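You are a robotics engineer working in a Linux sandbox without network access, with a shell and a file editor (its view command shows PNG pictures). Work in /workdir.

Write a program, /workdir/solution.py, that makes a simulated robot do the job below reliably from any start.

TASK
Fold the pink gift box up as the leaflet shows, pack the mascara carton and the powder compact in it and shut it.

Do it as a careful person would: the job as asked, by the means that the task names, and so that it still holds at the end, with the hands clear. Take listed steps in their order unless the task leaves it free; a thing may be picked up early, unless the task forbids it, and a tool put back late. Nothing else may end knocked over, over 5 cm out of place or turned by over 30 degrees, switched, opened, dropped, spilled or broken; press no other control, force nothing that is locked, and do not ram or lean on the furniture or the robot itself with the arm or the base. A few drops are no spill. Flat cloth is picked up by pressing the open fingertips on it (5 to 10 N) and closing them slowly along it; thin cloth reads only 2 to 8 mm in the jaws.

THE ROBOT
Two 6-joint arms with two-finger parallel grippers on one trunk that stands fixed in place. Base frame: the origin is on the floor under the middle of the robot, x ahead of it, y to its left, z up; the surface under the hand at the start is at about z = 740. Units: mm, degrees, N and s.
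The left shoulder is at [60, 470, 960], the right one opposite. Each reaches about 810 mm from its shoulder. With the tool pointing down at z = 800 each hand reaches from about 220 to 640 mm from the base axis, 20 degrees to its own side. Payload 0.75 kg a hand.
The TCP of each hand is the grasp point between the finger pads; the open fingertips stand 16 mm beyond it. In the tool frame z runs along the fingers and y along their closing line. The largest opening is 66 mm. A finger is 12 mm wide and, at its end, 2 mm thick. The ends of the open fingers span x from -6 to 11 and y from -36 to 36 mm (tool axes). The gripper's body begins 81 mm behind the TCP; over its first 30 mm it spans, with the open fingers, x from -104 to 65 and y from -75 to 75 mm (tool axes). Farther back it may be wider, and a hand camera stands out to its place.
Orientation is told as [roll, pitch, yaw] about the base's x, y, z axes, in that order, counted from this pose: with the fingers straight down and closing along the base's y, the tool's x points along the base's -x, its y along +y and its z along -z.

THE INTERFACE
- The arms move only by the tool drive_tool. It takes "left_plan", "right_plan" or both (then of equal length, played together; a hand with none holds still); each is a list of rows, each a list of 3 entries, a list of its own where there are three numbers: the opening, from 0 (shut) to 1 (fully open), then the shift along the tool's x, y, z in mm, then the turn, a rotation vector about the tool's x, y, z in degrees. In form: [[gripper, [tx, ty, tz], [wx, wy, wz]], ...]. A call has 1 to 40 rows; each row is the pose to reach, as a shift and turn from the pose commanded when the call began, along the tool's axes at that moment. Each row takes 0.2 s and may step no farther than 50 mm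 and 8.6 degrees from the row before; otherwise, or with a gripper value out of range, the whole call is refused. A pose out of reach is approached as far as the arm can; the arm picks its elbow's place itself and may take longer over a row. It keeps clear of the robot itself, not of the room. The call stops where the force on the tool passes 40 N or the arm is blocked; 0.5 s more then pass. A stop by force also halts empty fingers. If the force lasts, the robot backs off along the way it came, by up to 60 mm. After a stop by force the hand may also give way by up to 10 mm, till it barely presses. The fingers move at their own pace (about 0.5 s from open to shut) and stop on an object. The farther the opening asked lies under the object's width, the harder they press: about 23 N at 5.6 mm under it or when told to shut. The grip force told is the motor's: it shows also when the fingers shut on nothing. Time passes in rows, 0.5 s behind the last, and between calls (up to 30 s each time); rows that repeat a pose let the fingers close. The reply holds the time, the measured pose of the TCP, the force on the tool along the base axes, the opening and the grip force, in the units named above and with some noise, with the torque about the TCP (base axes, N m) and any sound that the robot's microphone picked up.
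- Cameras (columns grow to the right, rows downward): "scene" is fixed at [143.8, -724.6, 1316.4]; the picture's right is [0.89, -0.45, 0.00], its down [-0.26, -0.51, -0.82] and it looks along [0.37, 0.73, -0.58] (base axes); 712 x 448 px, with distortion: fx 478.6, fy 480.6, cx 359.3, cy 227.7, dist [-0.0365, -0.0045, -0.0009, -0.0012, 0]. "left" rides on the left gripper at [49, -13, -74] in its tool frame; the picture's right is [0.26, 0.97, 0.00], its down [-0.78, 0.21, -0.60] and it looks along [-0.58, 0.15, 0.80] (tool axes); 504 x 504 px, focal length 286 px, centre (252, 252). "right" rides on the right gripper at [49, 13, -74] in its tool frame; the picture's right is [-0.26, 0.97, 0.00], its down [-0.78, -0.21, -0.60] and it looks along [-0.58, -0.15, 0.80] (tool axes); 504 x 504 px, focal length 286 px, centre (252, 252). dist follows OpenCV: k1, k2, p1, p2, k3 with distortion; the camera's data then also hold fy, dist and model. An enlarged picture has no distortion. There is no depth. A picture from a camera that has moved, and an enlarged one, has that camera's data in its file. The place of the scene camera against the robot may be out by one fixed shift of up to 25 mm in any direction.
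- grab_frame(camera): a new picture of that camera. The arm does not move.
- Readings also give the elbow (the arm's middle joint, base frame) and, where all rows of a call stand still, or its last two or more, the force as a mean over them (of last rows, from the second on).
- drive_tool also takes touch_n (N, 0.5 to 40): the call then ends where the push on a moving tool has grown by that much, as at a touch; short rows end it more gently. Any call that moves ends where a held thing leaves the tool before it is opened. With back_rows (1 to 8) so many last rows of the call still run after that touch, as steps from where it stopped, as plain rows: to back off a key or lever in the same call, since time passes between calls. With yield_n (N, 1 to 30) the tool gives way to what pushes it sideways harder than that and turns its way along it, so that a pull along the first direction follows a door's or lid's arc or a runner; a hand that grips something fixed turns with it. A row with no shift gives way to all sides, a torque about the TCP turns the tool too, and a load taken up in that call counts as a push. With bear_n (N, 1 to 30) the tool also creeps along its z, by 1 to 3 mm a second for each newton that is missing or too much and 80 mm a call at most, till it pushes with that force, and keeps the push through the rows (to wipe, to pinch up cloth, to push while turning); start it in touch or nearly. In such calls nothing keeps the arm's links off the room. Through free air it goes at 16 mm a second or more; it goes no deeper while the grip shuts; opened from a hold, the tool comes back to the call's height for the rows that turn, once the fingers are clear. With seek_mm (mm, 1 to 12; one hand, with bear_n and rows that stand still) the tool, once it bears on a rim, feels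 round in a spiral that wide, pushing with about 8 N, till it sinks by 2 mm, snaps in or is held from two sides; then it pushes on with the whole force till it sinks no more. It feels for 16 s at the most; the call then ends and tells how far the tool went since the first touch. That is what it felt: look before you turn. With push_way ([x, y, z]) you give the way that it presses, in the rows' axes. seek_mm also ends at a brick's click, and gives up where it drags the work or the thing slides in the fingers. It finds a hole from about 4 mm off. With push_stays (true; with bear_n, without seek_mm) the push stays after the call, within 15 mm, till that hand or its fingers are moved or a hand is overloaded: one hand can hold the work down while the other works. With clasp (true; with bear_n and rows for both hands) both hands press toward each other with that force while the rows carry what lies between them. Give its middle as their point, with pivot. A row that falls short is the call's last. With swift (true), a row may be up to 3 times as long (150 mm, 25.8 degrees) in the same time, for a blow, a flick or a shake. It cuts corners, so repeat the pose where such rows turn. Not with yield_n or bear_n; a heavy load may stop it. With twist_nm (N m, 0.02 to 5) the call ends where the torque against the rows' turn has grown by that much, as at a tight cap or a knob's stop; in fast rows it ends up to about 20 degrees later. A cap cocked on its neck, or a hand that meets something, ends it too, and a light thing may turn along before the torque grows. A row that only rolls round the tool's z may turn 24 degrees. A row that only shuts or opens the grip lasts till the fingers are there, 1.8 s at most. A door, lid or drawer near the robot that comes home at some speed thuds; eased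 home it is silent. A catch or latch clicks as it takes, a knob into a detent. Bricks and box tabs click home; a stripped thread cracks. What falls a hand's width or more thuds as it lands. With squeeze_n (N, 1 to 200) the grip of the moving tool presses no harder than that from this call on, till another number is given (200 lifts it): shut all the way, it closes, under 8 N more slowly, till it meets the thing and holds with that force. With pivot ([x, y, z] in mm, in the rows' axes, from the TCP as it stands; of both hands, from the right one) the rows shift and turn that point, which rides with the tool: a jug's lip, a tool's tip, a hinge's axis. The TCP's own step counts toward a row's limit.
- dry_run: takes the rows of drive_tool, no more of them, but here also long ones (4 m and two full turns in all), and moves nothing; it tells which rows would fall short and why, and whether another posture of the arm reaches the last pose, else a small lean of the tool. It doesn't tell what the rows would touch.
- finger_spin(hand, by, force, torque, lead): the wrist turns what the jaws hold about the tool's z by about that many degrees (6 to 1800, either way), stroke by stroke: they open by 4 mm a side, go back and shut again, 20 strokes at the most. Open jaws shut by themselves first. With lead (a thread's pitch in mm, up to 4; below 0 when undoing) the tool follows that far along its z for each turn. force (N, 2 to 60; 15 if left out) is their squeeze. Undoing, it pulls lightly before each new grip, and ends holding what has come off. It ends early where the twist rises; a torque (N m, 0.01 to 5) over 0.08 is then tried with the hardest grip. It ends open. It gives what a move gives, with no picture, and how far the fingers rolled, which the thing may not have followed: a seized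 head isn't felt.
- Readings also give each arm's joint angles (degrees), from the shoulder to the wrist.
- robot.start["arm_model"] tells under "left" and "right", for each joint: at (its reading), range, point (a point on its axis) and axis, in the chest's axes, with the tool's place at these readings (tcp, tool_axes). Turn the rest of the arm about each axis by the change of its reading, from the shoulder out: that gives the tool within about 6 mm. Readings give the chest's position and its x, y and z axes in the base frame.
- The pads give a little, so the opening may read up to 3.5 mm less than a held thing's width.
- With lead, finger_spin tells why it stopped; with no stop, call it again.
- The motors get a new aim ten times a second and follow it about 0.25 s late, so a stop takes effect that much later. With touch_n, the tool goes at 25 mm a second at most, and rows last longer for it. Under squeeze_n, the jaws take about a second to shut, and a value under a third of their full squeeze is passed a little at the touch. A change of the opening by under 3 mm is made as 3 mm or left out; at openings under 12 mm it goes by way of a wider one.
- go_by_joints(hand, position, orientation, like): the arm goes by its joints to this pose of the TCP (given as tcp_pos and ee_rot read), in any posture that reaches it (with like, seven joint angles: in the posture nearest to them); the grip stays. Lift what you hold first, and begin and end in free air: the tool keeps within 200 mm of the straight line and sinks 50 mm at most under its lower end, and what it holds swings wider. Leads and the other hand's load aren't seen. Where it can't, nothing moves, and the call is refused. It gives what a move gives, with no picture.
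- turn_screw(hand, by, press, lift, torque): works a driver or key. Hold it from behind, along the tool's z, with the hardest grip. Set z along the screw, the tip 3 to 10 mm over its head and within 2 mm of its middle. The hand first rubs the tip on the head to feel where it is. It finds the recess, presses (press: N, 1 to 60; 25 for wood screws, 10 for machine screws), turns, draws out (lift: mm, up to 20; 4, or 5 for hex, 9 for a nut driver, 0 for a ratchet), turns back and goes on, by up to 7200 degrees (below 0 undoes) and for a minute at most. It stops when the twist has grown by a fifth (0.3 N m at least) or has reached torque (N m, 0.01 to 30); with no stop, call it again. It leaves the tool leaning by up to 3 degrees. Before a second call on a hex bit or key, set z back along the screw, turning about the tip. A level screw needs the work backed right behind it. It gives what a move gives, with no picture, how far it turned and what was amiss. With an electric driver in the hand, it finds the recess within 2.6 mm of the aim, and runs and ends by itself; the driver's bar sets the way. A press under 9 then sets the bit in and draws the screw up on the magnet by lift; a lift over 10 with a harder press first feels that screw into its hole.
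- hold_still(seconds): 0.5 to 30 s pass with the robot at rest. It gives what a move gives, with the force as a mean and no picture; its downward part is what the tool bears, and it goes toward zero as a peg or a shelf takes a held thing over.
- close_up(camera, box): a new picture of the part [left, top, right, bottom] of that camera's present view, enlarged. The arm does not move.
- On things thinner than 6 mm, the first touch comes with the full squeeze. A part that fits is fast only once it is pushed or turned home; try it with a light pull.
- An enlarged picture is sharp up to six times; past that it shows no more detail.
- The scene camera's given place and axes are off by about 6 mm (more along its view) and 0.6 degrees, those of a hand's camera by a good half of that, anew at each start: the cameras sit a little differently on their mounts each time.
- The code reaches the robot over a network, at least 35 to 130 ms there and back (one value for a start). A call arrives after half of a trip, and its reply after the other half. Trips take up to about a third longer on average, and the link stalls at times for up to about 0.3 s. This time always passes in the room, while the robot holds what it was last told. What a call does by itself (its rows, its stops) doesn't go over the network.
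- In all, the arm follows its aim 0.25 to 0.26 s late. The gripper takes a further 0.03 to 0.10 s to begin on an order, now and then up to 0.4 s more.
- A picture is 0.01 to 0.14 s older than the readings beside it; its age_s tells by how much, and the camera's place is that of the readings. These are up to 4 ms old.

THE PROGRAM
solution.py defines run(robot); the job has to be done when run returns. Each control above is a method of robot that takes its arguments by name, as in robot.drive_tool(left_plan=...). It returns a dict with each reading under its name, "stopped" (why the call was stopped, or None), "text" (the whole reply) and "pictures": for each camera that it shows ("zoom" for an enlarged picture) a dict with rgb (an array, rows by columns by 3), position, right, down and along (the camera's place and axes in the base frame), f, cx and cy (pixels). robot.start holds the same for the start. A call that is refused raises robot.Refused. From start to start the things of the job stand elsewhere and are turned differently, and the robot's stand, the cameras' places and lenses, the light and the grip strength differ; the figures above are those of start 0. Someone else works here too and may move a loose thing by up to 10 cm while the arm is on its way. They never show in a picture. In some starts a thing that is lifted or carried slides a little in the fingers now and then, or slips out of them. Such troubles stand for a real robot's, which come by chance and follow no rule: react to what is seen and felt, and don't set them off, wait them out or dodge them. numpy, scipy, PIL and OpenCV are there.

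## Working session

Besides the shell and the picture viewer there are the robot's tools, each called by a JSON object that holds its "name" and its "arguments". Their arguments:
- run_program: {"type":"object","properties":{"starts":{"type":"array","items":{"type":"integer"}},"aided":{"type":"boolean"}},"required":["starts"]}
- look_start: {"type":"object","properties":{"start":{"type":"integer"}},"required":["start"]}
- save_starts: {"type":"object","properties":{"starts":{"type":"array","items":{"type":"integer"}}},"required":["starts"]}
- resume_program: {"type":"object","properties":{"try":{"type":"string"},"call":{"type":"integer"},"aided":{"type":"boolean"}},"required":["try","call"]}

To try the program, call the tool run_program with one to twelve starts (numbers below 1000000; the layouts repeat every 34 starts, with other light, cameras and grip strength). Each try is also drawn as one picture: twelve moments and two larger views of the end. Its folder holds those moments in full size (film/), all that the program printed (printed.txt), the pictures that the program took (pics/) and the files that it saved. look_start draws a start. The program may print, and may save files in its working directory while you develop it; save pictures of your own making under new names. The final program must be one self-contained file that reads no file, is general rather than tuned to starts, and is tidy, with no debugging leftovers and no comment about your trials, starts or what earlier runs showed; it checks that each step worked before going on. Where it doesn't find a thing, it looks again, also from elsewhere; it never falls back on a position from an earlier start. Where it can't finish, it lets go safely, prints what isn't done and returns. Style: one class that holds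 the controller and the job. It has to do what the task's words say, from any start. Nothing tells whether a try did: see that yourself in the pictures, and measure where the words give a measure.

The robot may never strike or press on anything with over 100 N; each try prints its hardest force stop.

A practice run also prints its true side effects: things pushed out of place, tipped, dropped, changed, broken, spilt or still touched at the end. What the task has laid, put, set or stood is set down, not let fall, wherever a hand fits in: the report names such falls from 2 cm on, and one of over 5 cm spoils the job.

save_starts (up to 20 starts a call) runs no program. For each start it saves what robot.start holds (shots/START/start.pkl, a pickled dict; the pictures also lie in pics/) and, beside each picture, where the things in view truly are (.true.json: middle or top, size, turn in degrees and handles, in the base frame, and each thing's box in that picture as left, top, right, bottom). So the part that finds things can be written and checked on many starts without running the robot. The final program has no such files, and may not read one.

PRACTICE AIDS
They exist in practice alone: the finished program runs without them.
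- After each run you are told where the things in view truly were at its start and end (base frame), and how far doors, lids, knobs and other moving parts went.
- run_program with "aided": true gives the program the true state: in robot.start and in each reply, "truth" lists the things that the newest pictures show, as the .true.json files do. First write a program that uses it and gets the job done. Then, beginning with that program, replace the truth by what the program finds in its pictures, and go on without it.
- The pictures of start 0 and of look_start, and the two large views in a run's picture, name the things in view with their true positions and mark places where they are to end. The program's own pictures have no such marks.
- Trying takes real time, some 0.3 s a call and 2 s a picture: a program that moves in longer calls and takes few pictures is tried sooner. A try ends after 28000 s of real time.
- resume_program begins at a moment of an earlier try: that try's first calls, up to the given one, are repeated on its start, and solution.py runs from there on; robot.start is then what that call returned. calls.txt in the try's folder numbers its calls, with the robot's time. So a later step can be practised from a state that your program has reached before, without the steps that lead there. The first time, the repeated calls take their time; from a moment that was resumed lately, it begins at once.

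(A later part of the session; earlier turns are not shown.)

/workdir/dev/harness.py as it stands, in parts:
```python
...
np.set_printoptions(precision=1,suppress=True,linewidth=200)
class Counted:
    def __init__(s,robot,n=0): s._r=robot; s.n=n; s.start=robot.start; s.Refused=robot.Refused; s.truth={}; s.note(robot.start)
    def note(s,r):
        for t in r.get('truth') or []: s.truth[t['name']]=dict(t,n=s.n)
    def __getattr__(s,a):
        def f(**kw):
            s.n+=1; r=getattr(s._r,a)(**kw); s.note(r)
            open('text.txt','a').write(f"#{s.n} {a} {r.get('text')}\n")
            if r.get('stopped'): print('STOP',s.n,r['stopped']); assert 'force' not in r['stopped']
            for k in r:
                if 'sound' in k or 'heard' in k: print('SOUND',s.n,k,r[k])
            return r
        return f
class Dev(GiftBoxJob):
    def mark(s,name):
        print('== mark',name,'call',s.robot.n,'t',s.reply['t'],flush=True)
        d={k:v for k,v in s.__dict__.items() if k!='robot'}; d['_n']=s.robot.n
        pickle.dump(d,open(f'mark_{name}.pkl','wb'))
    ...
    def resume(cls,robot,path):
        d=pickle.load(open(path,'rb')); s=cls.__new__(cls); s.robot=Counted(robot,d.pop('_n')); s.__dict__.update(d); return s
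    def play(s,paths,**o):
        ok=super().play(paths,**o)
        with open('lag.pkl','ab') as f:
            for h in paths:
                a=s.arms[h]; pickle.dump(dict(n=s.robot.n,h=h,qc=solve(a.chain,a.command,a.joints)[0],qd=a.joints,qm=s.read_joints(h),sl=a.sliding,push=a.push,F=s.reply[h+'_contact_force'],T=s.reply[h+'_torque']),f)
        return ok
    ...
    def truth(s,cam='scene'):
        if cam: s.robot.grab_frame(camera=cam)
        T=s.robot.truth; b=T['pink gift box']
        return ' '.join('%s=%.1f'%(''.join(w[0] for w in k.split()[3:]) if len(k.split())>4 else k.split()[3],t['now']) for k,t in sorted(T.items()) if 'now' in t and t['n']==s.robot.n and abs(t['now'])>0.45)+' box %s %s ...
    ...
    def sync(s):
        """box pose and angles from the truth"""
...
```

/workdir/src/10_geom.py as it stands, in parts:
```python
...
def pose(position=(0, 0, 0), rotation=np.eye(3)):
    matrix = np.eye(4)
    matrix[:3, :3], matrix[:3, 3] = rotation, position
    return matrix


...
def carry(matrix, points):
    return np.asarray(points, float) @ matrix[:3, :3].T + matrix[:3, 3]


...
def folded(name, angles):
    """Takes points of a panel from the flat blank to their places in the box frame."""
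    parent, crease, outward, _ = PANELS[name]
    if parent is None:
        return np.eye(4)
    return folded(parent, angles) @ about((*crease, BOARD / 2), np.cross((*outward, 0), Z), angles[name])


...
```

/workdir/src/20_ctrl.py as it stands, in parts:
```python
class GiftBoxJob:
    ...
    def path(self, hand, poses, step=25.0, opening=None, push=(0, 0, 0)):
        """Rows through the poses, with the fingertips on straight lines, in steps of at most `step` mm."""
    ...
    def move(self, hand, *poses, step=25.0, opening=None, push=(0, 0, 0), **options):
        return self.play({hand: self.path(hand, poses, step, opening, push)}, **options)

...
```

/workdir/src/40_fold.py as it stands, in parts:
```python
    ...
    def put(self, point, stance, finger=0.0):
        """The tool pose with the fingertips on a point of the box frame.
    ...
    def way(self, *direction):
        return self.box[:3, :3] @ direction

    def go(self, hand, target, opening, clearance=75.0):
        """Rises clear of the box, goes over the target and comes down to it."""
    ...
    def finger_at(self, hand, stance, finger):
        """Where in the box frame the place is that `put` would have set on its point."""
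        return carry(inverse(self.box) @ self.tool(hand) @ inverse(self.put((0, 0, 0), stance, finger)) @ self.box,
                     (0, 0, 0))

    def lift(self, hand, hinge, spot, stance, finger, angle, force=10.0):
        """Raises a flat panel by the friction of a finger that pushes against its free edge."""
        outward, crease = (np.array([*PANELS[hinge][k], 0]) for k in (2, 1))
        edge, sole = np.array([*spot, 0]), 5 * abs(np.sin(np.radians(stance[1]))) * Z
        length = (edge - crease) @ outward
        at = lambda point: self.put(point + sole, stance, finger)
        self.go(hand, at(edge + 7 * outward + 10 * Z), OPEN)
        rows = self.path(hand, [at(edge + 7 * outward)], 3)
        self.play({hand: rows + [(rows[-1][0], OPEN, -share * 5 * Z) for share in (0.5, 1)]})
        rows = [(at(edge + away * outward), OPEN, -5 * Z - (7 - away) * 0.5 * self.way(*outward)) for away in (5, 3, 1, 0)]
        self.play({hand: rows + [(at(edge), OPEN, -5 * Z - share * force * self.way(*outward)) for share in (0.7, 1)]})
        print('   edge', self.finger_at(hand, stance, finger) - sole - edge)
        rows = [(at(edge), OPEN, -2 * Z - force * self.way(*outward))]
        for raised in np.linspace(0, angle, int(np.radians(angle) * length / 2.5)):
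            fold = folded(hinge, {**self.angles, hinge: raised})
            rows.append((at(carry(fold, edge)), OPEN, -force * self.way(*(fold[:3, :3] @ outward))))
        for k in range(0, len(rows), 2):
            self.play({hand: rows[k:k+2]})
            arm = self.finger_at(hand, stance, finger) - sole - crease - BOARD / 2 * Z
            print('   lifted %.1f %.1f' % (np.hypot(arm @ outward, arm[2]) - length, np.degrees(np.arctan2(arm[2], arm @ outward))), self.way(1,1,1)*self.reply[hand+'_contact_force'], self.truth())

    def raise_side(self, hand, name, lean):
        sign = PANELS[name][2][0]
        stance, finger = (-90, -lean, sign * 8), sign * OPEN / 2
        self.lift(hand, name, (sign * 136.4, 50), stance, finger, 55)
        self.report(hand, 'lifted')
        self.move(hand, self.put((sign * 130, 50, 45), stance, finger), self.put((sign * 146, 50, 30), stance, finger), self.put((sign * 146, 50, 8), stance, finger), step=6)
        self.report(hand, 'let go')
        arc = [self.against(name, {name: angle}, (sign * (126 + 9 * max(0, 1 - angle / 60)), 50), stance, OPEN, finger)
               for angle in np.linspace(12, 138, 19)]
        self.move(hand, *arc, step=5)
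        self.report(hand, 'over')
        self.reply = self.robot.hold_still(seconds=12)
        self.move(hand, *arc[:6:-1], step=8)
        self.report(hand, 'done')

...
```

View /workdir/pics/leaf.png

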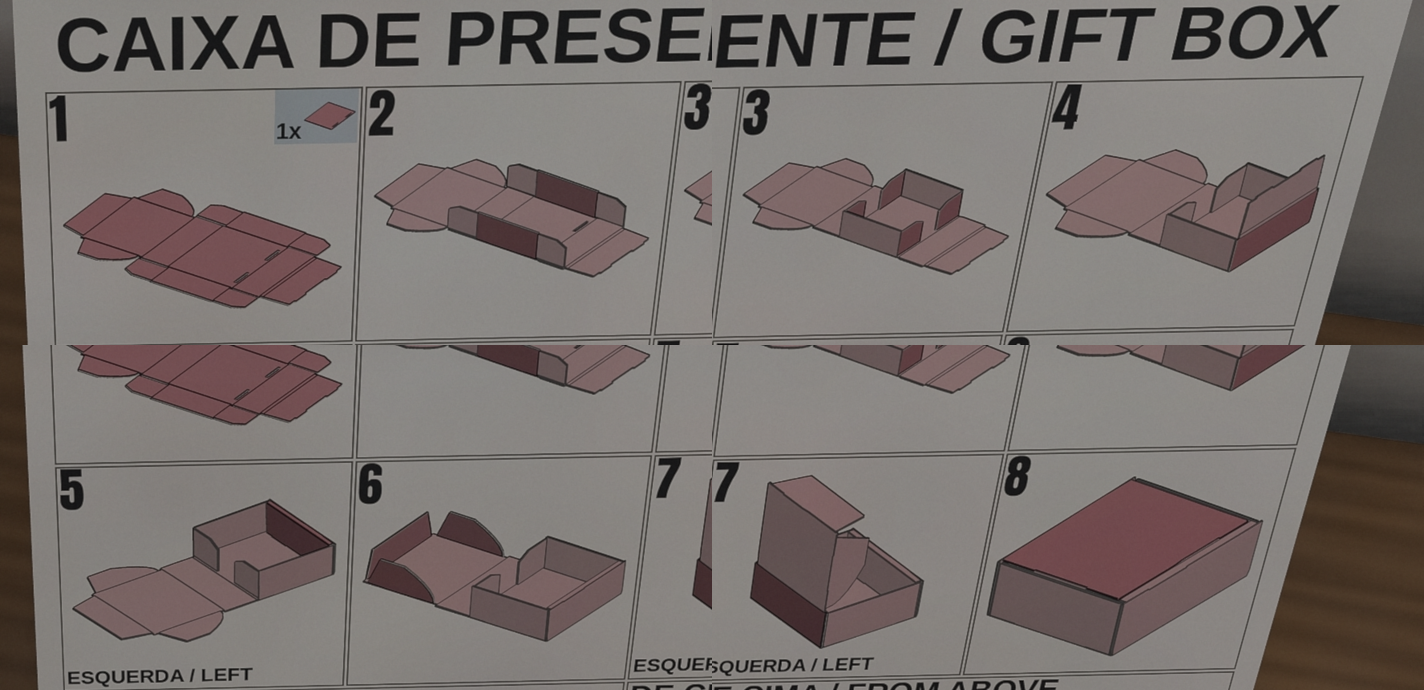

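View /workdir/runs/019_start31/film.png

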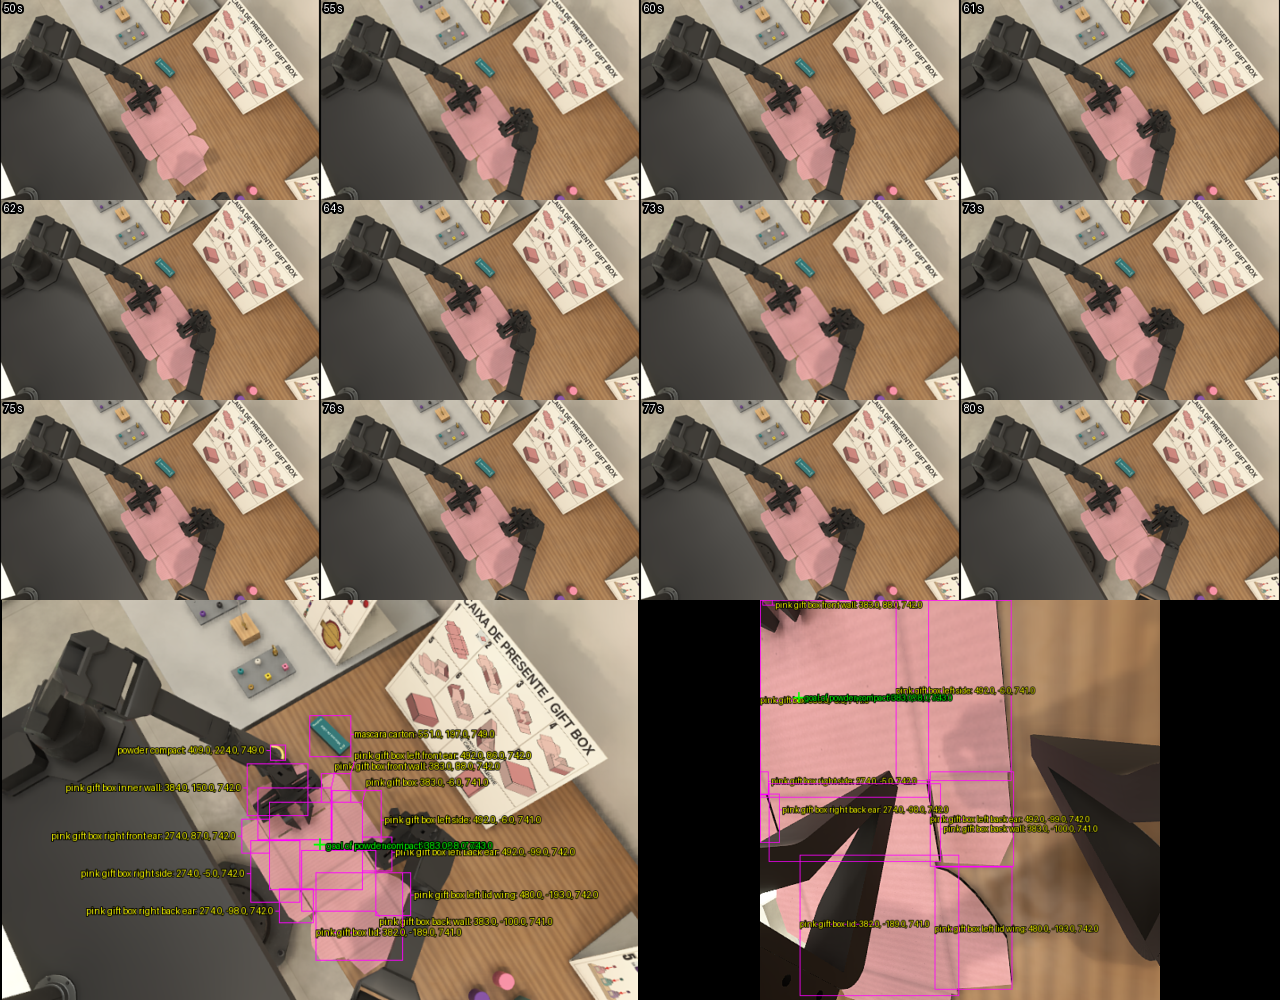

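View /workdir/pics/ov0.png

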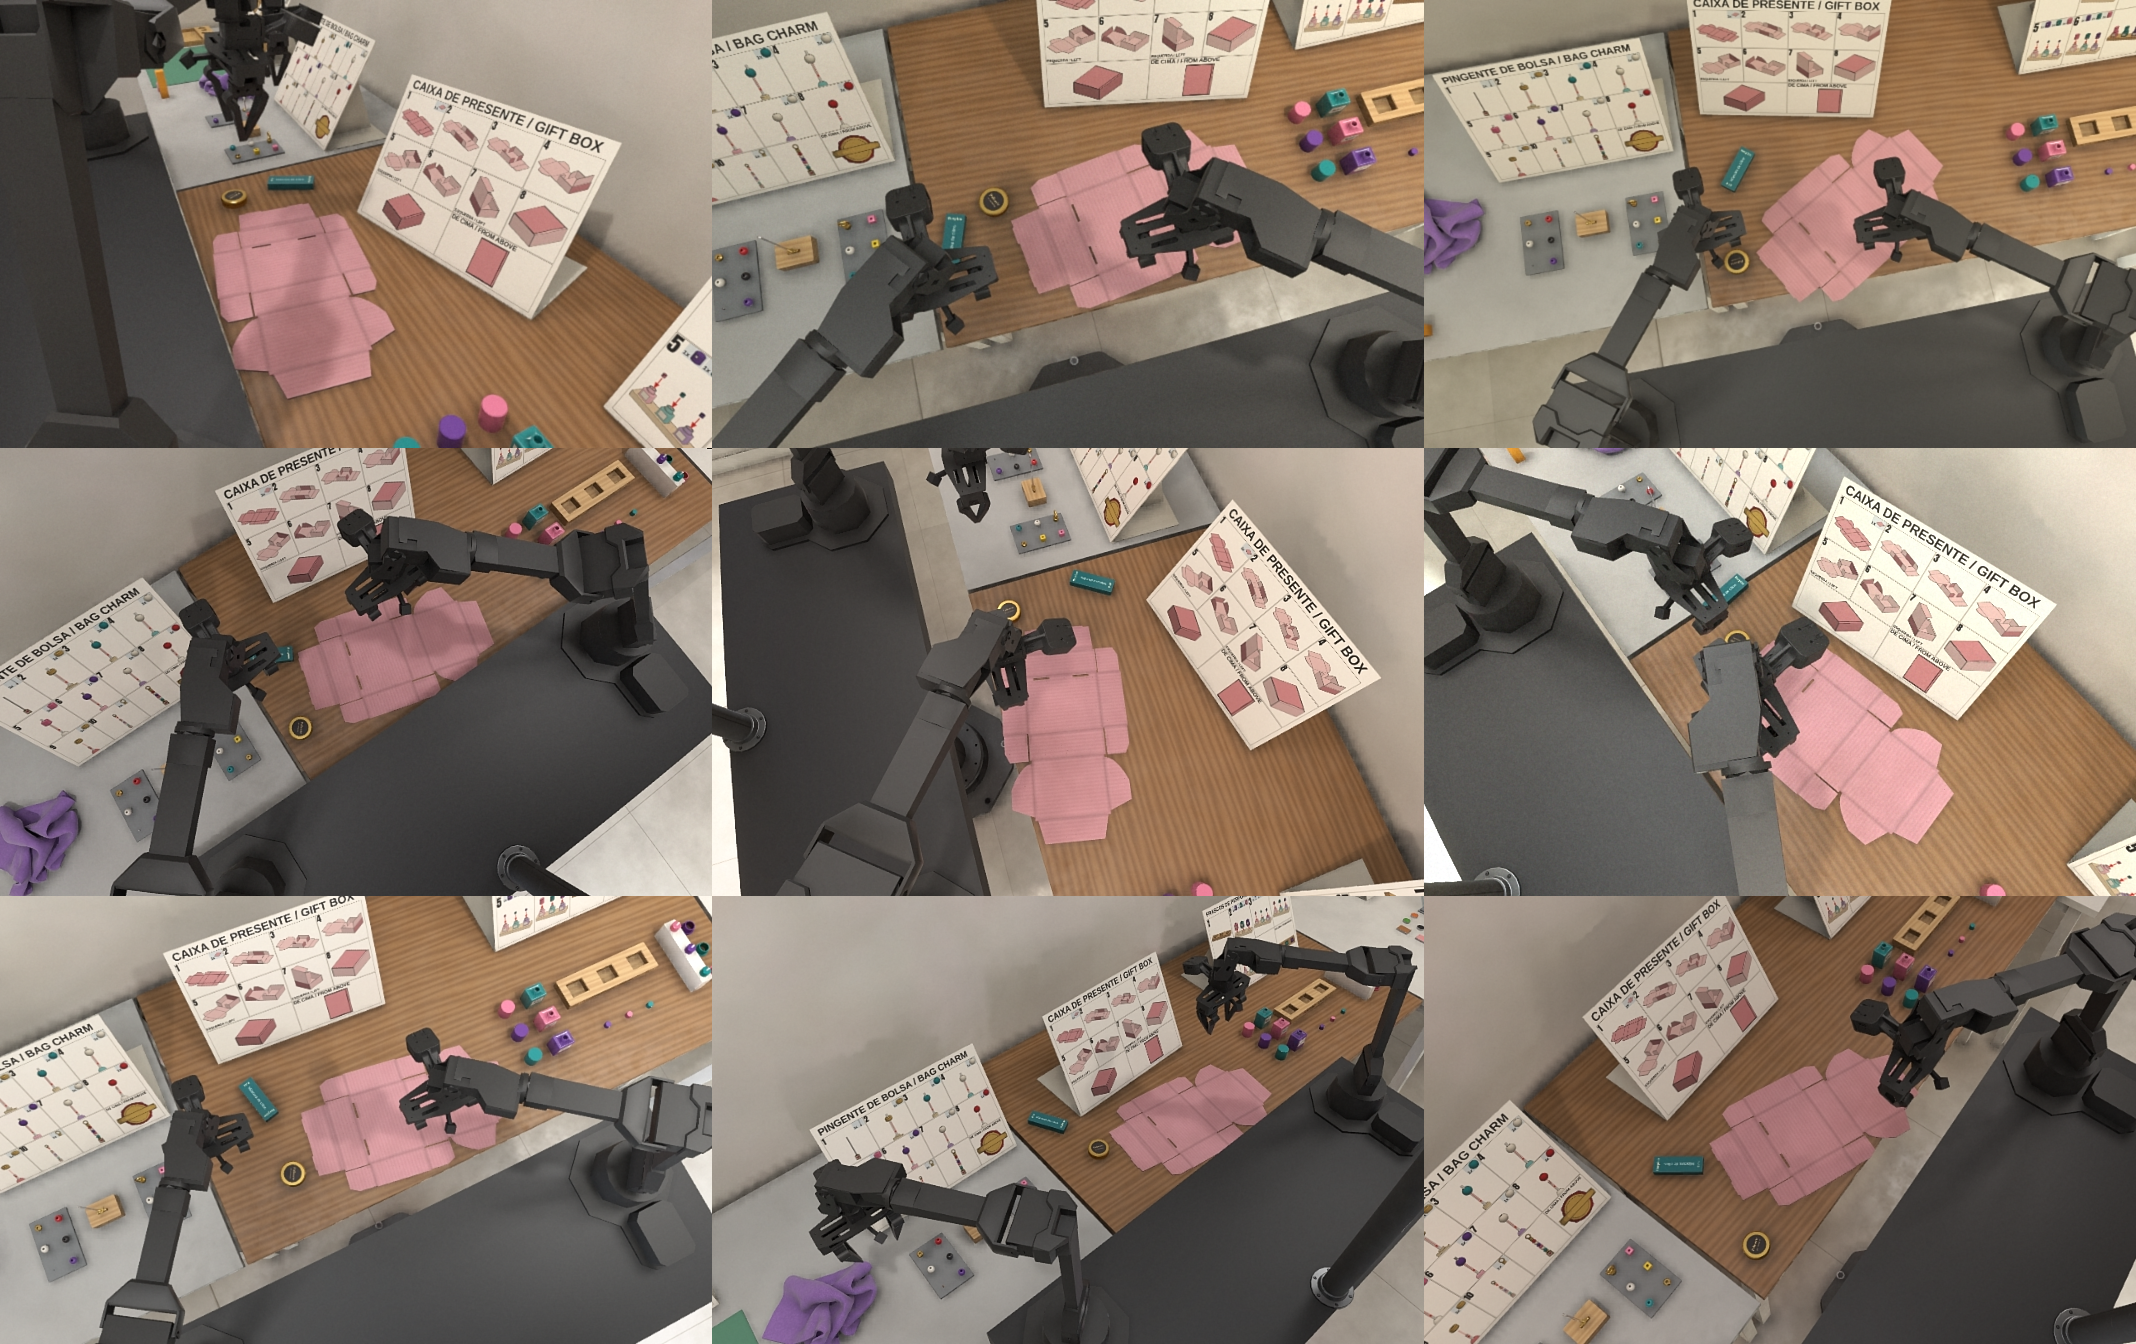

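```bash
cd /workdir; cat runs/013_start31/solution.py; cat runs/013_start31/printed.txt; cat shots/31/pics/*scene*.true.json | head -c 4000
```

```text
import sys; sys.path.insert(0,'/workdir/dev')
from harness import *
def run(robot):
    j=Dev.resume(robot,'/workdir/runs/007_start31/mark_cal.pkl')
    for h in HANDS: j.arms[h].strain=np.zeros(6)
    B=j.box; Rb=B[:3,:3]; t0=j.true_box() if j.robot.truth else None
    off=pose((384.2-386,-3.2+6,0))
    # left holds
    R=turn(X,-38)@turn(Z,90)@DOWN
    p=carry(B,(5,-45,5.5))
    j.play({'left':j.swing('left',placed(p+40*Z,R),opening=30)})
    j.move('left',placed(p+8*Z,R),step=10); j.move('left',placed(p,R),step=3)
    j.move('left',placed(p,R),push=-10*Z); j.say('left','push')
    T0=j.tool('left')
    j.move('left',placed(p+35*X,R),push=-10*Z+8*X,step=4); j.say('left','drag')
    j.move('left',placed(p+35*X,R),push=-20*Z); j.say('left','push')
    print(j.angles(), j.tool('left')[:3,3]-T0[:3,3]); j.mark('held')
    j.box=B=off@j.true_box(); Rb=B[:3,:3]
    # right lifts the right side
    part=TIP+(0,33,0)
    R=turn(Rb[:,1],15)@turn(Z,heading(B)+180)@turn(Z,90)@DOWN
    at=lambda u,z: placed(carry(B,(u,45,z)),R,part)
    j.play({'right':j.swing('right',at(144,40))})
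    for z in (10,4,0):
        j.move('right',at(144,z),step=4); j.say('right',str(z),part)
    j.move('right',at(136.4,0),step=2,push=-3*Z); j.say('right','edge',part)
    j.move('right',at(136.4,0),step=2,push=-10*Rb[:,0]-3*Z); j.say('right','edge',part)
    print(j.angles()); j.zoom(B[:3,3]); j.mark('edge')
    for a in (0,3,6,10,15,20,30,40,60,80,90,110,130):
        d=np.array([np.cos(np.radians(a)),0,np.sin(np.radians(a))])
        e=np.array([81.5,0,1.5])+55*d
        j.move('right',at(e[0],e[2]-1.5-a/15),step=3,push=-10*Rb@d*(a<50)); j.say('right',str(a),part)
        print(j.angles())
        if a in (20,60,130): j.zoom(B[:3,3])
    j.move('right',at(100,70),at(140,70),step=10)
    print(j.angles()); j.zoom(B[:3,3])
    j.robot.hold_still(seconds=10); print(j.angles())
    j.mark('a')
29 left push tip [  4.4 -43.3   6. ] err [-0.6  1.7  0.5] F [-5.8  5.4 10.9] w 30.0
30 left drag tip [-35.1 -46.6   6. ] err [-5.1 -2.4  0.5] F [ 8.4 -2.5 11.1] w 30.0
31 left push tip [-35.  -46.6   5.6] err [-5.1 -2.3  0.1] F [-9.2  5.4 19.1] w 30.0
 box [419.0, -4.0, 741.0] -179.0 tilt 0 [39.2  4.1 -0.5]
== mark held call 32 t 52.0
34 right 10 tip [145.3  47.1   9.8] err [ 1.3  2.1 -0.2] F [0.5 1.6 2.2] w 65.9
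35 right 4 tip [144.8  46.5   3.5] err [ 0.8  1.5 -0.5] F [-0.6  0.6  3.2] w 65.9
36 right 0 tip [144.9  46.8  -0.6] err [ 0.9  1.8 -0.6] F [0.3 1.7 2.8] w 65.9
37 right edge tip [138.4  47.6  -2.5] err [ 2.   2.6 -2.5] F [4.6 7.8 2.1] w 65.9
38 right edge tip [135.   48.1  -1.5] err [-1.4  3.1 -1.5] F [10.2  5.1 -3.2] w 65.9
rs=0.5 box [419.0, -3.0, 741.0] -179.0 tilt 0
== mark edge call 40 t 62.0
41 right 0 tip [134.4  48.4  -1. ] err [-2.1  3.4 -1. ] F [10.7  1.2 -3.6] w 65.9
rs=0.8 box [420.0, -3.0, 741.0] -179.0 tilt 0
43 right 3 tip [134.7  48.5   0.5] err [-1.7  3.5 -2.1] F [ 7.9  0.3 -5.4] w 65.9
rs=2.6 box [420.0, -3.0, 741.0] -179.0 tilt 0
45 right 6 tip [134.5  48.6   2.4] err [-1.7  3.6 -2.9] F [ 7.7 -0.2 -5.7] w 65.9
rs=4.7 box [420.0, -3.0, 741.0] -179.0 tilt 0
47 right 10 tip [134.2  48.5   6.5] err [-1.5  3.5 -2.3] F [ 7.5  0.4 -6.4] w 65.9
rs=8.9 box [420.0, -3.0, 741.0] -179.0 tilt 0
49 right 15 tip [133.6  48.4   8.6] err [-1.   3.4 -4.6] F [ 8.4  2.3 -6.4] w 65.9
rs=11.2 box [420.0, -3.0, 741.0] -179.0 tilt 0
51 right 20 tip [133.2  48.8  11.6] err [-0.   3.8 -5.9] F [ 7.5 -0.6 -6.8] w 65.9
rs=14.4 box [420.0, -3.0, 741.0] -179.0 tilt 0
54 right 30 tip [130.5  49.4  18.8] err [ 1.3  4.4 -6.7] F [ 7.9  0.2 -5.1] w 65.9
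rs=22.3 box [420.0, -3.0, 741.0] -179.0 tilt 0
56 right 40 tip [128.1  49.4  24. ] err [ 4.4  4.4 -8.7] F [ 8.7  0.9 -4.7] w 65.9
rs=28.4 box [420.0, -3.0, 741.0] -179.0 tilt 0
58 right 60 tip [115.   45.4  41.5] err [ 6.   0.4 -2.1] F [ 4.9  3.1 -4.1] w 65.9
rs=50.7 box [420.0, -3.0, 741.0] -179.0 tilt 0
61 right 80 tip [95.1 43.4 48.4] err [ 4.  -1.6 -0.5] F [7.7 8.1 1.3] w 65.9
rs=73.9 box [420.0, -3.0, 741.0] -179.0 tilt 0
63 right 90 tip [86.2 43.2 49.4] err [ 4.7 -1.8  0.4] F [7.7 8.5 2.5] w 65.9
rs=83.9 box [420.0, -3.0, 741.0] -179.0 tilt 0
65 right 110 tip [66.3 42.7 45.7] err [ 3.6 -2.3  1.4] F [8.4 7.9 3.7] w 65.9
rs=108.3 box [420.0, -3.0, 741.0] -179.0 tilt 0
67 right 130 tip [49.3 41.9 35.4] err [ 3.2 -3.1  2. ] F [7.9 6.9 4.2] w 65.9
rs=133.5 box [420.0, -3.0, 741.0] -179.0 tilt 0
rs=67.3 box [420.0, -3.0, 741.0] -179.0 tilt 0
rs=67.3 box [420.0, -3.0, 741.0] -179.0 tilt 0
== mark a call 74 t 82.5
{"time_s": 0.0, "things": [{"name": "pink gift box", "centre": [386.0, -6.0, 741.0], "size": [163.0, 133.0, 3.0], "yaw": -179.0, "tilt": 0, "foot_top_z": [740.0, 743.0], "box": [301, 225, 404, 293]}, {"name": "mascara carton", "centre": [551.0, 197.0, 749.0], "size": [36.0, 105.0, 18.0], "yaw": 11.0, "tilt": 0, "foot_top_z": [740.0, 758.0], "box": [344, 129, 390, 175]}, {"name": "pink gift box inside", "top": [386.0, -8.0, 743.0], "size": [136.0, 96.0], "yaw": -179.0}, {"name": "powder compact", "centre": [409.0, 224.0, 749.0], "size": [56.0, 56.0, 18.0], "yaw": 161.0, "tilt": 0, "foot_top_z": [740.0, 758.0], "box": [290, 162, 317, 190]}, {"name": "pink gift box inner wall", "centre": [383.0, 149.0, 741.0], "handles": [[382.0, 169.0, 741.0]], "moves": "turns", "axis": [1.0, 0.02, 0.0], "pivot": [383.0, 122.0, 741.0], "now": -0.0, "shut_open": [90.0, 0.0], "box":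 [274, 183, 350, 243]}, {"name": "pink gift box wall top", "centre": [383.0, 119.0, 741.0], "moves": "turns", "axis": [1.0, 0.02, 0.0], "pivot": [383.0, 115.0, 741.0], "now": -0.0, "shut_open": [90.0, 0.0], "box": [287, 202, 352, 245]}, {"name": "pink gift box front wall", "centre": [384.0, 88.0, 741.0], "moves": "turns", "axis": [1.0, 0.02, 0.0], "pivot": [384.0, 60.0, 741.0], "now": -0.0, "shut_open": [90.0, 0.0], "box": [286, 203, 368, 268]}, {"name": "pink gift box back wall", "centre": [388.0, -100.0, 741.0], "moves": "turns", "axis": [-1.0, -0.02, 0.0], "pivot": [387.0, -73.0, 741.0], "now": -0.0, "shut_open": [90.0, 0.0], "box": [355, 278, 420, 344]}, {"name": "pink gift box right side", "centre": [277.0, -8.0, 741.0], "moves": "turns", "axis": [-0.02, 1.0, 0.0], "pivot": [304.0, -8.0, 741.0], "now": -0.0, "shut_open": [90.0, 0.0], "box": [279, 269, 315, 310]}, {"name": "pink gift box right back ear", "centre": [279.0, -101.0, 741.0], "handles": [[283.0, -123.0, 741.0]], "moves": "turns", "axis": [-1.0, -0.02, 0.0], "pivot": [277.0, -72.0, 741.0], "now": 0.0, "shut_open": [90.0, 0.0]}, {"name": "pink gift box right front ear", "centre": [275.0, 84.0, 741.0], "handles": [[279.0, 107.0, 741.0]], "moves": "turns", "axis": [1.0, 0.02, 0.0], "pivot": [275.0, 55.0, 741.0], "now": -0.0, "shut_open": [90.0, 0.0], "box": [268, 246, 300, 284]}, {"name": "pink gift box left front ear", "centre": [493.0, 89.0, 741.0], "handles": [[482.0, 111.0, 741.0]], "moves": "turns", "axis": [1.0, 0.02, 0.0], "pivot": [494.0, 59.0, 741.0], "now": -0.0, "shut_open": [90.0, 0.0], "box": [354, 192, 389, 225]}, {"name": "pink gift box lid", "centre": [390.0, -189.0, 741.0], "moves": "turns", "axis": [-1.0, -0.02, 0.0], "pivot": [388.0, -128.0, 741.0], "now": -0.0, "shut_open": [90.0, 0.0], "box":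 [357, 302, 454, 401]}, {"name": "pink gift box left side", "centre": [495.0, -4.0, 741.0], "moves": "turns", "axis": [0.02, -1.0, 0.0], "pivot": [467.0, -4.0, 741.0], "now": -0.0, "shut_open": [90.0, 0.0], "box": [369, 212, 425, 277]}, {"name": "pink gift box left back ear", "centre": [497.0, -96.0, 741.0], "handles": [[486.0, -119.0, 741.0]], "moves": "turns", "axis": [-1.0, -0.02, 0.0], "pivot": [497.0, -67.0, 741.0], "now": 0.0, "shut_open": [90.0, 0.0], "box": [405, 262, 438, 300]}, {"name": "pink gift box right lid wing", "centre": [292.0, -194.0, 741.0], "handles": [[274.0, -208.0, 741.0]], "moves": "turns", "axis": [-0.02, 1.0, 0.0], "pivot": [313.0, -191.0, 741.0], "now": 0.0, "shut_open": [90.0, 0.0], "box": [360, 359, 387, 404]}]}
```

```bash
cd /workdir; python3 - <<'E'
import re
s=open('src/40_fold.py').read()
a=s.index('    def lift(self'); b=s.index('    def raise_side')
new='''    def lift(self, hand, hinge, spot, stance, finger, angle, force=10.0, down=3.0):
        """Raises a flat panel by the friction of a finger that pushes against its free edge; tells if it came."""
        outward, crease = (np.array([*PANELS[hinge][k], 0]) for k in (2, 1))
        edge, sole = np.array([*spot, 0]), 5 * abs(np.sin(np.radians(stance[1]))) * Z
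        length, inward = (edge - crease) @ outward, -self.way(*outward)
        at = lambda point: self.put(point + sole, stance, finger)
        self.go(hand, at(edge + 7 * outward + 10 * Z), OPEN, 20)
        rows = self.path(hand, [at(edge + 7 * outward)], 3)
        self.play({hand: rows + [(rows[-1][0], OPEN, -share * down * Z) for share in (0.5, 1)]})
        rows = [(at(edge + away * outward), OPEN, (7 - away) * 0.5 * inward - down * Z) for away in (5, 3, 1, 0)]
        self.play({hand: rows + [(at(edge), OPEN, share * force * inward - down * Z) for share in (0.7, 1)]})
        print('   edge', self.finger_at(hand, stance, finger) - sole - edge)
        for share in (0.5, 0):
            self.play({hand: [(at(edge), OPEN, force * inward - share * down * Z)]})
        for height in np.r_[2, np.arange(4, np.radians(angle) * length, 3)]:
            fold = folded(hinge, {**self.angles, hinge: np.degrees(height / length)})
            self.play({hand: [(at(carry(fold, edge)), OPEN, -force * self.way(*(fold[:3, :3] @ outward)))]})
            arm = self.finger_at(hand, stance, finger) - sole - crease - BOARD / 2 * Z
            print('%.1f/%.0f' % (np.hypot(arm @ outward, arm[2]) - length, np.degrees(np.arctan2(arm[2], arm @ outward))), end=' ')
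            if np.hypot(arm @ outward, arm[2]) < length - 6:
                return False
        return True

'''
open('src/40_fold.py','w').write(s[:a]+new+s[b:])
s=open('dev/harness.py').read()
s=s.replace("'t',s.reply['t'],flush=True)","'t',s.reply['t'],'real %.0f'%(time.time()-T0),flush=True)").replace("class Counted:","T0=time.time()\nclass Counted:")
open('dev/harness.py','w').write(s)
E
cat > solution.py <<'E'
import sys; sys.path.insert(0,'/workdir/dev')
from harness import *
def run(robot):
    j=Dev.resume(robot,'/workdir/runs/016_start31/mark_h.pkl')
    hand='right'; hinge='far side'; sign=-1; spot=(-136.4,50)
    a=j.arms['left']; j.play({'left':[(a.aim,20,-25*Z)]})
    for angle,force,down in ((10,10,3),(10,10,5),(10,13,4),(10,7,2),(20,10,3),(30,10,3),(42,10,3),(58,10,3)):
        print('TRY',angle,force,down)
        stance, finger = (-90, -26, sign * 8), sign * OPEN / 2
        ok=j.lift(hand,hinge,spot,stance,finger,angle,force,down)
        print(ok,j.truth())
        j.move(hand,pose(j.way(-10,0,4))@j.arms[hand].aim,step=5); print('  rest',j.truth()); j.sync()
    j.mark('a')
E
```

```text
(no output)
```

{"name": "resume_program", "arguments": {"try": "016_start31", "call": 31, "aided": true}}

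```text
start 31: the program ran to its end; ended at 136 s after 93 calls; force stops 0; side effects: giftbox is still touched; picture: runs/020_start31/film.png
truly, at the start (base frame, mm): pink gift box middle [386.0, -6.0, 741.0], turned -179.0 degrees; mascara carton middle [551.0, 197.0, 749.0], turned 11.0 degrees; pink gift box inside top [386.0, -8.0, 743.0], turned -179.0 degrees; powder compact middle [409.0, 224.0, 749.0], turned 161.0 degrees; pink gift box inner wall middle [383.0, 149.0, 741.0], turned to -0.0 degrees (shut 90.0, open 0.0); pink gift box wall top middle [383.0, 119.0, 741.0], turned to -0.0 degrees (shut 90.0, open 0.0); pink gift box front wall middle [384.0, 88.0, 741.0], turned to -0.0 degrees (shut 90.0, open 0.0); pink gift box back wall middle [388.0, -100.0, 741.0], turned to -0.0 degrees (shut 90.0, open 0.0); pink gift box right side middle [277.0, -8.0, 741.0], turned to -0.0 degrees (shut 90.0, open 0.0); pink gift box right back ear middle [279.0, -101.0, 741.0], turned to 0.0 degrees (shut 90.0, open 0.0); pink gift box right front ear middle [275.0, 84.0, 741.0], turned to -0.0 degrees (shut 90.0, open 0.0); pink gift box left front ear middle [493.0, 89.0, 741.0], turned to -0.0 degrees (shut 90.0, open 0.0); pink gift box lid middle [390.0, -189.0, 741.0], turned to -0.0 degrees (shut 90.0, open 0.0); pink gift box left side middle [495.0, -4.0, 741.0], turned to -0.0 degrees (shut 90.0, open 0.0); pink gift box left back ear middle [497.0, -96.0, 741.0], turned to 0.0 degrees (shut 90.0, open 0.0); pink gift box right lid wing middle [292.0, -194.0, 741.0], turned to 0.0 degrees (shut 90.0, open 0.0)
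truly, at the end (base frame, mm): pink gift box middle [377.0, -6.0, 741.0], turned 176.0 degrees; mascara carton middle [551.0, 197.0, 749.0], turned 11.0 degrees; pink gift box inside top [377.0, -8.0, 743.0], turned 176.0 degrees; powder compact middle [409.0, 224.0, 749.0], turned 161.0 degrees; pink gift box front wall middle [383.0, 88.0, 742.0], turned to 0.0 degrees (shut 90.0, open 0.0); pink gift box left back ear middle [480.0, -105.0, 742.0], turned to 0.0 degrees (shut 90.0, open 0.0); pink gift box left side middle [486.0, -13.0, 741.0], turned to -0.0 degrees (shut 90.0, open 0.0); pink gift box wall top middle [385.0, 119.0, 742.0], turned to -0.0 degrees (shut 90.0, open 0.0); pink gift box inner wall middle [387.0, 149.0, 742.0], turned to -0.0 degrees (shut 90.0, open 0.0); pink gift box right front ear middle [274.0, 94.0, 742.0], turned to 0.0 degrees (shut 90.0, open 0.0); pink gift box left front ear middle [492.0, 79.0, 742.0], turned to 0.0 degrees (shut 90.0, open 0.0); pink gift box back wall middle [371.0, -100.0, 742.0], turned to 0.0 degrees (shut 90.0, open 0.0); pink gift box right side middle [268.0, 1.0, 742.0], turned to 0.0 degrees (shut 90.0, open 0.0); pink gift box left lid wing middle [462.0, -198.0, 742.0], turned to 0.0 degrees (shut 90.0, open 0.0); pink gift box lid middle [365.0, -189.0, 742.0], turned to -0.0 degrees (shut 90.0, open 0.0); pink gift box right back ear middle [262.0, -91.0, 742.0], turned to 0.0 degrees (shut 90.0, open 0.0)
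truly, parts that move: pink gift box inner wall turns from 90 (shut) to 0 (open) degrees: -0 at the start, -0 to -0 on the way, -0 at the end; pink gift box wall top turns from 90 (shut) to 0 (open) degrees: -0 at the start, -0 to -0 on the way, -0 at the end; pink gift box front wall turns from 90 (shut) to 0 (open) degrees: -0 at the start, -0 to -0 on the way, 0 at the end; pink gift box back wall turns from 90 (shut) to 0 (open) degrees: -0 at the start, -0 to -0 on the way, 0 at the end; pink gift box right side turns from 90 (shut) to 0 (open) degrees: -0 at the start, -0 to -0 on the way, 0 at the end; pink gift box right back ear turns from 90 (shut) to 0 (open) degrees: 0 at the start, 0 to 0 on the way, 0 at the end; pink gift box right front ear turns from 90 (shut) to 0 (open) degrees: -0 at the start, -0 to -0 on the way, 0 at the end; pink gift box left front ear turns from 90 (shut) to 0 (open) degrees: -0 at the start, -0 to -0 on the way, 0 at the end
TRY 10 10 3
   edge [ 1.1  0.3 -0.2]
-15.7/2 False  box [384.0, -6.0, 741.0] -179.0 tilt 0
  rest  box [384.0, -6.0, 741.0] -179.0 tilt 0
TRY 10 10 5
   edge [ 1.2 -0.2 -0.2]
-9.1/2 False  box [383.0, -6.0, 741.0] 180.0 tilt 0
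  rest  box [383.0, -6.0, 741.0] 180.0 tilt 0
TRY 10 13 4
   edge [ 3.5 -2.7  0.1]
-4.1/0 -12.5/2 False  box [380.0, -6.0, 741.0] 178.0 tilt 0
  rest  box [380.0, -6.0, 741.0] 178.0 tilt 0
TRY 10 7 2
   edge [-0.  -0.2 -0. ]
0.0/1 -0.3/2 -0.4/5 True ls=5.4 box [380.0, -6.0, 741.0] 178.0 tilt 0
  rest  box [380.0, -6.0, 741.0] 178.0 tilt 0
TRY 20 10 3
   edge [ 0.4 -0.4  0.1]
-7.8/2 False  box [379.0, -6.0, 741.0] 178.0 tilt 0
  rest  box [379.0, -6.0, 741.0] 178.0 tilt 0
TRY 30 10 3
   edge [ 0.6 -0.3 -0. ]
-1.1/-1 -8.5/2 False  box [378.0, -6.0, 741.0] 177.0 tilt 0
  rest  box [378.0, -6.0, 741.0] 177.0 tilt 0
TRY 42 10 3
   edge [0.1 0.4 0. ]
-14.5/2 False  box [378.0, -6.0, 741.0] 177.0 tilt 0
  rest  box [378.0, -6.0, 741.0] 177.0 tilt 0
TRY 58 10 3
   edge [ 1.2 -0.8  0.1]
-14.9/2 False  box [377.0, -6.0, 741.0] 176.0 tilt 0
  rest  box [377.0, -6.0, 741.0] 176.0 tilt 0
== mark a call 124 t 135.4 real 122
```

```bash
cd /workdir; cat > solution.py <<'E'
import sys; sys.path.insert(0,'/workdir/dev')
from harness import *
def run(robot):
    j=Dev.resume(robot,'/workdir/runs/016_start31/mark_h.pkl')
    hand='right'; hinge='far side'; sign=-1; spot=(-136.4,50)
    a=j.arms['left']; j.play({'left':[(a.aim,20,-25*Z)]})
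    for angle,force,down in ((10,3,2),(10,5,2),(10,6,3),(10,7,3),(10,4,3),(20,6,2),(30,6,2),(42,6,2),(58,6,2)):
        print('TRY',angle,force,down)
        stance, finger = (-90, -26, sign * 8), sign * OPEN / 2
        ok=j.lift(hand,hinge,spot,stance,finger,angle,force,down)
        print(ok,j.truth())
        j.move(hand,pose(j.way(-10,0,4))@j.arms[hand].aim,step=5); print('  rest',j.truth()); j.sync()
    j.mark('a')
E
```

```text
(no output)
```

{"name": "resume_program", "arguments": {"try": "016_start31", "call": 31, "aided": true}}

```text
start 31: the program ran to its end; ended at 159 s after 121 calls; force stops 0; side effects: giftbox is still touched; picture: runs/021_start31/film.png
truly, at the start (base frame, mm): pink gift box middle [386.0, -6.0, 741.0], turned -179.0 degrees; mascara carton middle [551.0, 197.0, 749.0], turned 11.0 degrees; pink gift box inside top [386.0, -8.0, 743.0], turned -179.0 degrees; powder compact middle [409.0, 224.0, 749.0], turned 161.0 degrees; pink gift box inner wall middle [383.0, 149.0, 741.0], turned to -0.0 degrees (shut 90.0, open 0.0); pink gift box wall top middle [383.0, 119.0, 741.0], turned to -0.0 degrees (shut 90.0, open 0.0); pink gift box front wall middle [384.0, 88.0, 741.0], turned to -0.0 degrees (shut 90.0, open 0.0); pink gift box back wall middle [388.0, -100.0, 741.0], turned to -0.0 degrees (shut 90.0, open 0.0); pink gift box right side middle [277.0, -8.0, 741.0], turned to -0.0 degrees (shut 90.0, open 0.0); pink gift box right back ear middle [279.0, -101.0, 741.0], turned to 0.0 degrees (shut 90.0, open 0.0); pink gift box right front ear middle [275.0, 84.0, 741.0], turned to -0.0 degrees (shut 90.0, open 0.0); pink gift box left front ear middle [493.0, 89.0, 741.0], turned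 to -0.0 degrees (shut 90.0, open 0.0); pink gift box lid middle [390.0, -189.0, 741.0], turned to -0.0 degrees (shut 90.0, open 0.0); pink gift box left side middle [495.0, -4.0, 741.0], turned to -0.0 degrees (shut 90.0, open 0.0); pink gift box left back ear middle [497.0, -96.0, 741.0], turned to 0.0 degrees (shut 90.0, open 0.0); pink gift box right lid wing middle [292.0, -194.0, 741.0], turned to 0.0 degrees (shut 90.0, open 0.0)
truly, at the end (base frame, mm): pink gift box middle [381.0, -6.0, 741.0], turned 179.0 degrees; mascara carton middle [551.0, 197.0, 749.0], turned 11.0 degrees; pink gift box inside top [381.0, -8.0, 743.0], turned 179.0 degrees; powder compact middle [409.0, 224.0, 749.0], turned 161.0 degrees; pink gift box front wall middle [383.0, 88.0, 742.0], turned to 0.0 degrees (shut 90.0, open 0.0); pink gift box left back ear middle [488.0, -101.0, 742.0], turned to 0.0 degrees (shut 90.0, open 0.0); pink gift box wall top middle [384.0, 119.0, 742.0], turned to -0.0 degrees (shut 90.0, open 0.0); pink gift box left side middle [490.0, -9.0, 742.0], turned to 1.4 degrees (shut 90.0, open 0.0); pink gift box inner wall middle [385.0, 150.0, 742.0], turned to -0.0 degrees (shut 90.0, open 0.0); pink gift box right front ear middle [274.0, 89.0, 742.0], turned to 0.0 degrees (shut 90.0, open 0.0); pink gift box left front ear middle [492.0, 84.0, 742.0], turned to 0.0 degrees (shut 90.0, open 0.0); pink gift box back wall middle [379.0, -100.0, 741.0], turned to -0.0 degrees (shut 90.0, open 0.0); pink gift box right side middle [272.0, -3.0, 742.0], turned to 0.0 degrees (shut 90.0, open 0.0); pink gift box left lid wing middle [474.0, -195.0, 742.0], turned to 0.0 degrees (shut 90.0, open 0.0); pink gift box lid middle [377.0, -189.0, 741.0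], turned to 0.0 degrees (shut 90.0, open 0.0); pink gift box right back ear middle [270.0, -96.0, 742.0], turned to 0.0 degrees (shut 90.0, open 0.0)
truly, parts that move: pink gift box inner wall turns from 90 (shut) to 0 (open) degrees: -0 at the start, -0 to -0 on the way, -0 at the end; pink gift box wall top turns from 90 (shut) to 0 (open) degrees: -0 at the start, -0 to -0 on the way, -0 at the end; pink gift box front wall turns from 90 (shut) to 0 (open) degrees: -0 at the start, -0 to -0 on the way, 0 at the end; pink gift box back wall turns from 90 (shut) to 0 (open) degrees: -0 at the start, -0 to -0 on the way, -0 at the end; pink gift box right side turns from 90 (shut) to 0 (open) degrees: -0 at the start, -0 to -0 on the way, 0 at the end; pink gift box right back ear turns from 90 (shut) to 0 (open) degrees: 0 at the start, 0 to 0 on the way, 0 at the end; pink gift box right front ear turns from 90 (shut) to 0 (open) degrees: -0 at the start, -0 to -0 on the way, 0 at the end; pink gift box left front ear turns from 90 (shut) to 0 (open) degrees: -0 at the start, -0 to -0 on the way, 0 at the end
TRY 10 3 2
   edge [-0.6  0.4  0. ]
0.2/2 0.1/4 -0.3/7 True ls=8.5 box [386.0, -6.0, 741.0] -179.0 tilt 0
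  rest  box [385.0, -6.0, 741.0] -179.0 tilt 0
TRY 10 5 2
   edge [-0.6  1.  -0.1]
-6.0/2 -7.2/2 False  box [385.0, -6.0, 741.0] -179.0 tilt 0
  rest  box [385.0, -6.0, 741.0] -179.0 tilt 0
TRY 10 6 3
   edge [ 0.5 -0.  -0.2]
-9.1/2 False  box [384.0, -6.0, 741.0] -179.0 tilt 0
  rest  box [384.0, -6.0, 741.0] -179.0 tilt 0
TRY 10 7 3
   edge [ 0.3  0.5 -0.1]
-10.8/2 False  box [384.0, -6.0, 741.0] -180.0 tilt 0
  rest  box [384.0, -6.0, 741.0] -180.0 tilt 0
TRY 10 4 3
   edge [-0.7 -0.1  0.2]
1.0/0 0.6/3 0.3/6 True ls=7.7 box [384.0, -6.0, 741.0] -180.0 tilt 0
  rest  box [384.0, -6.0, 741.0] -180.0 tilt 0
TRY 20 6 2
   edge [-0.2 -0.3  0.1]
-5.2/2 -7.6/2 False  box [384.0, -6.0, 741.0] -180.0 tilt 0
  rest  box [384.0, -6.0, 741.0] -180.0 tilt 0
TRY 30 6 2
   edge [ 0.2 -1.2  0.1]
-6.1/2 False  box [383.0, -6.0, 741.0] -180.0 tilt 0
  rest  box [383.0, -6.0, 741.0] -180.0 tilt 0
TRY 42 6 2
   edge [-0.8  0.   0. ]
0.7/1 0.0/4 0.1/5 -0.3/7 -0.7/10 -0.6/11 -0.8/13 -9.2/19 False  box [382.0, -6.0, 741.0] 179.0 tilt 0
  rest  box [382.0, -6.0, 741.0] 179.0 tilt 0
TRY 58 6 2
   edge [-0.5  1.   0.1]
0.5/1 -0.1/5 -0.7/5 -0.8/7 -0.8/10 -1.1/12 -1.1/15 -1.5/16 -13.3/20 False ls=1.4 box [381.0, -6.0, 741.0] 179.0 tilt 0
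  rest ls=1.4 box [381.0, -6.0, 741.0] 179.0 tilt 0
== mark a call 152 t 158.6 real 152
```

```bash
cd /workdir; cat > solution.py <<'E'
import sys; sys.path.insert(0,'/workdir/dev')
from harness import *
def run(robot):
    self=j=Dev.resume(robot,'/workdir/runs/016_start31/mark_h.pkl')
    hand='right'; hinge='far side'; sign=-1; spot=(-136.4,50)
    a=j.arms['left']; j.play({'left':[(a.aim,20,-25*Z)]})
    for angle,force,step in ((14,6,3),(14,9,3),(14,12,3),(14,6,7),(14,9,7),(22,9,7),(22,12,7),(45,9,8)):
        print('TRY',angle,force,step)
        stance, finger = (-90, -26, sign * 8), sign * OPEN / 2
        outward, crease = (np.array([*PANELS[hinge][k], 0]) for k in (2, 1))
        edge, sole = np.array([*spot, 0]), 5 * abs(np.sin(np.radians(stance[1]))) * Z
        length, inward = (edge - crease) @ outward, -self.way(*outward)
        at = lambda point: self.put(point + sole, stance, finger)
        def show():
            p=self.finger_at(hand, stance, finger) - sole - edge; print('(%.1f %.1f)'%(p@outward,p[2]),end=' ')
        self.go(hand, at(edge + 5 * outward + 6 * Z), OPEN, 10)
        rows = self.path(hand, [at(edge + 5 * outward)], 3)
        self.play({hand: rows + [(rows[-1][0], OPEN, -2 * Z)]}); show()
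        for away in (3,1.5,0,-1):
            self.play({hand:[(at(edge + away * outward-0.5*Z), OPEN, 0*Z)]}); show()
        for f in (2,4,force):
            self.play({hand:[(at(edge - outward-0.5*Z), OPEN, f*inward)]}); show()
        rows=[]
        for height in np.linspace(0, np.radians(angle) * length, int(np.radians(angle) * length/step)+2)[1:]:
            fold = folded(hinge, {**self.angles, hinge: np.degrees(height / length)})
            rows.append((at(carry(fold, edge)), OPEN, -force * self.way(*(fold[:3, :3] @ outward))))
        self.play({hand:rows})
        arm = self.finger_at(hand, stance, finger) - sole - crease - BOARD / 2 * Z
        print('\n  end %.1f/%.0f' % (np.hypot(arm @ outward, arm[2]) - length, np.degrees(np.arctan2(arm[2], arm @ outward))), j.truth())
        j.move(hand,pose(j.way(-10,0,4))@j.arms[hand].aim,step=5); print('  rest',j.truth()); j.sync()
    j.mark('a')
E
```

```text
(no output)
```

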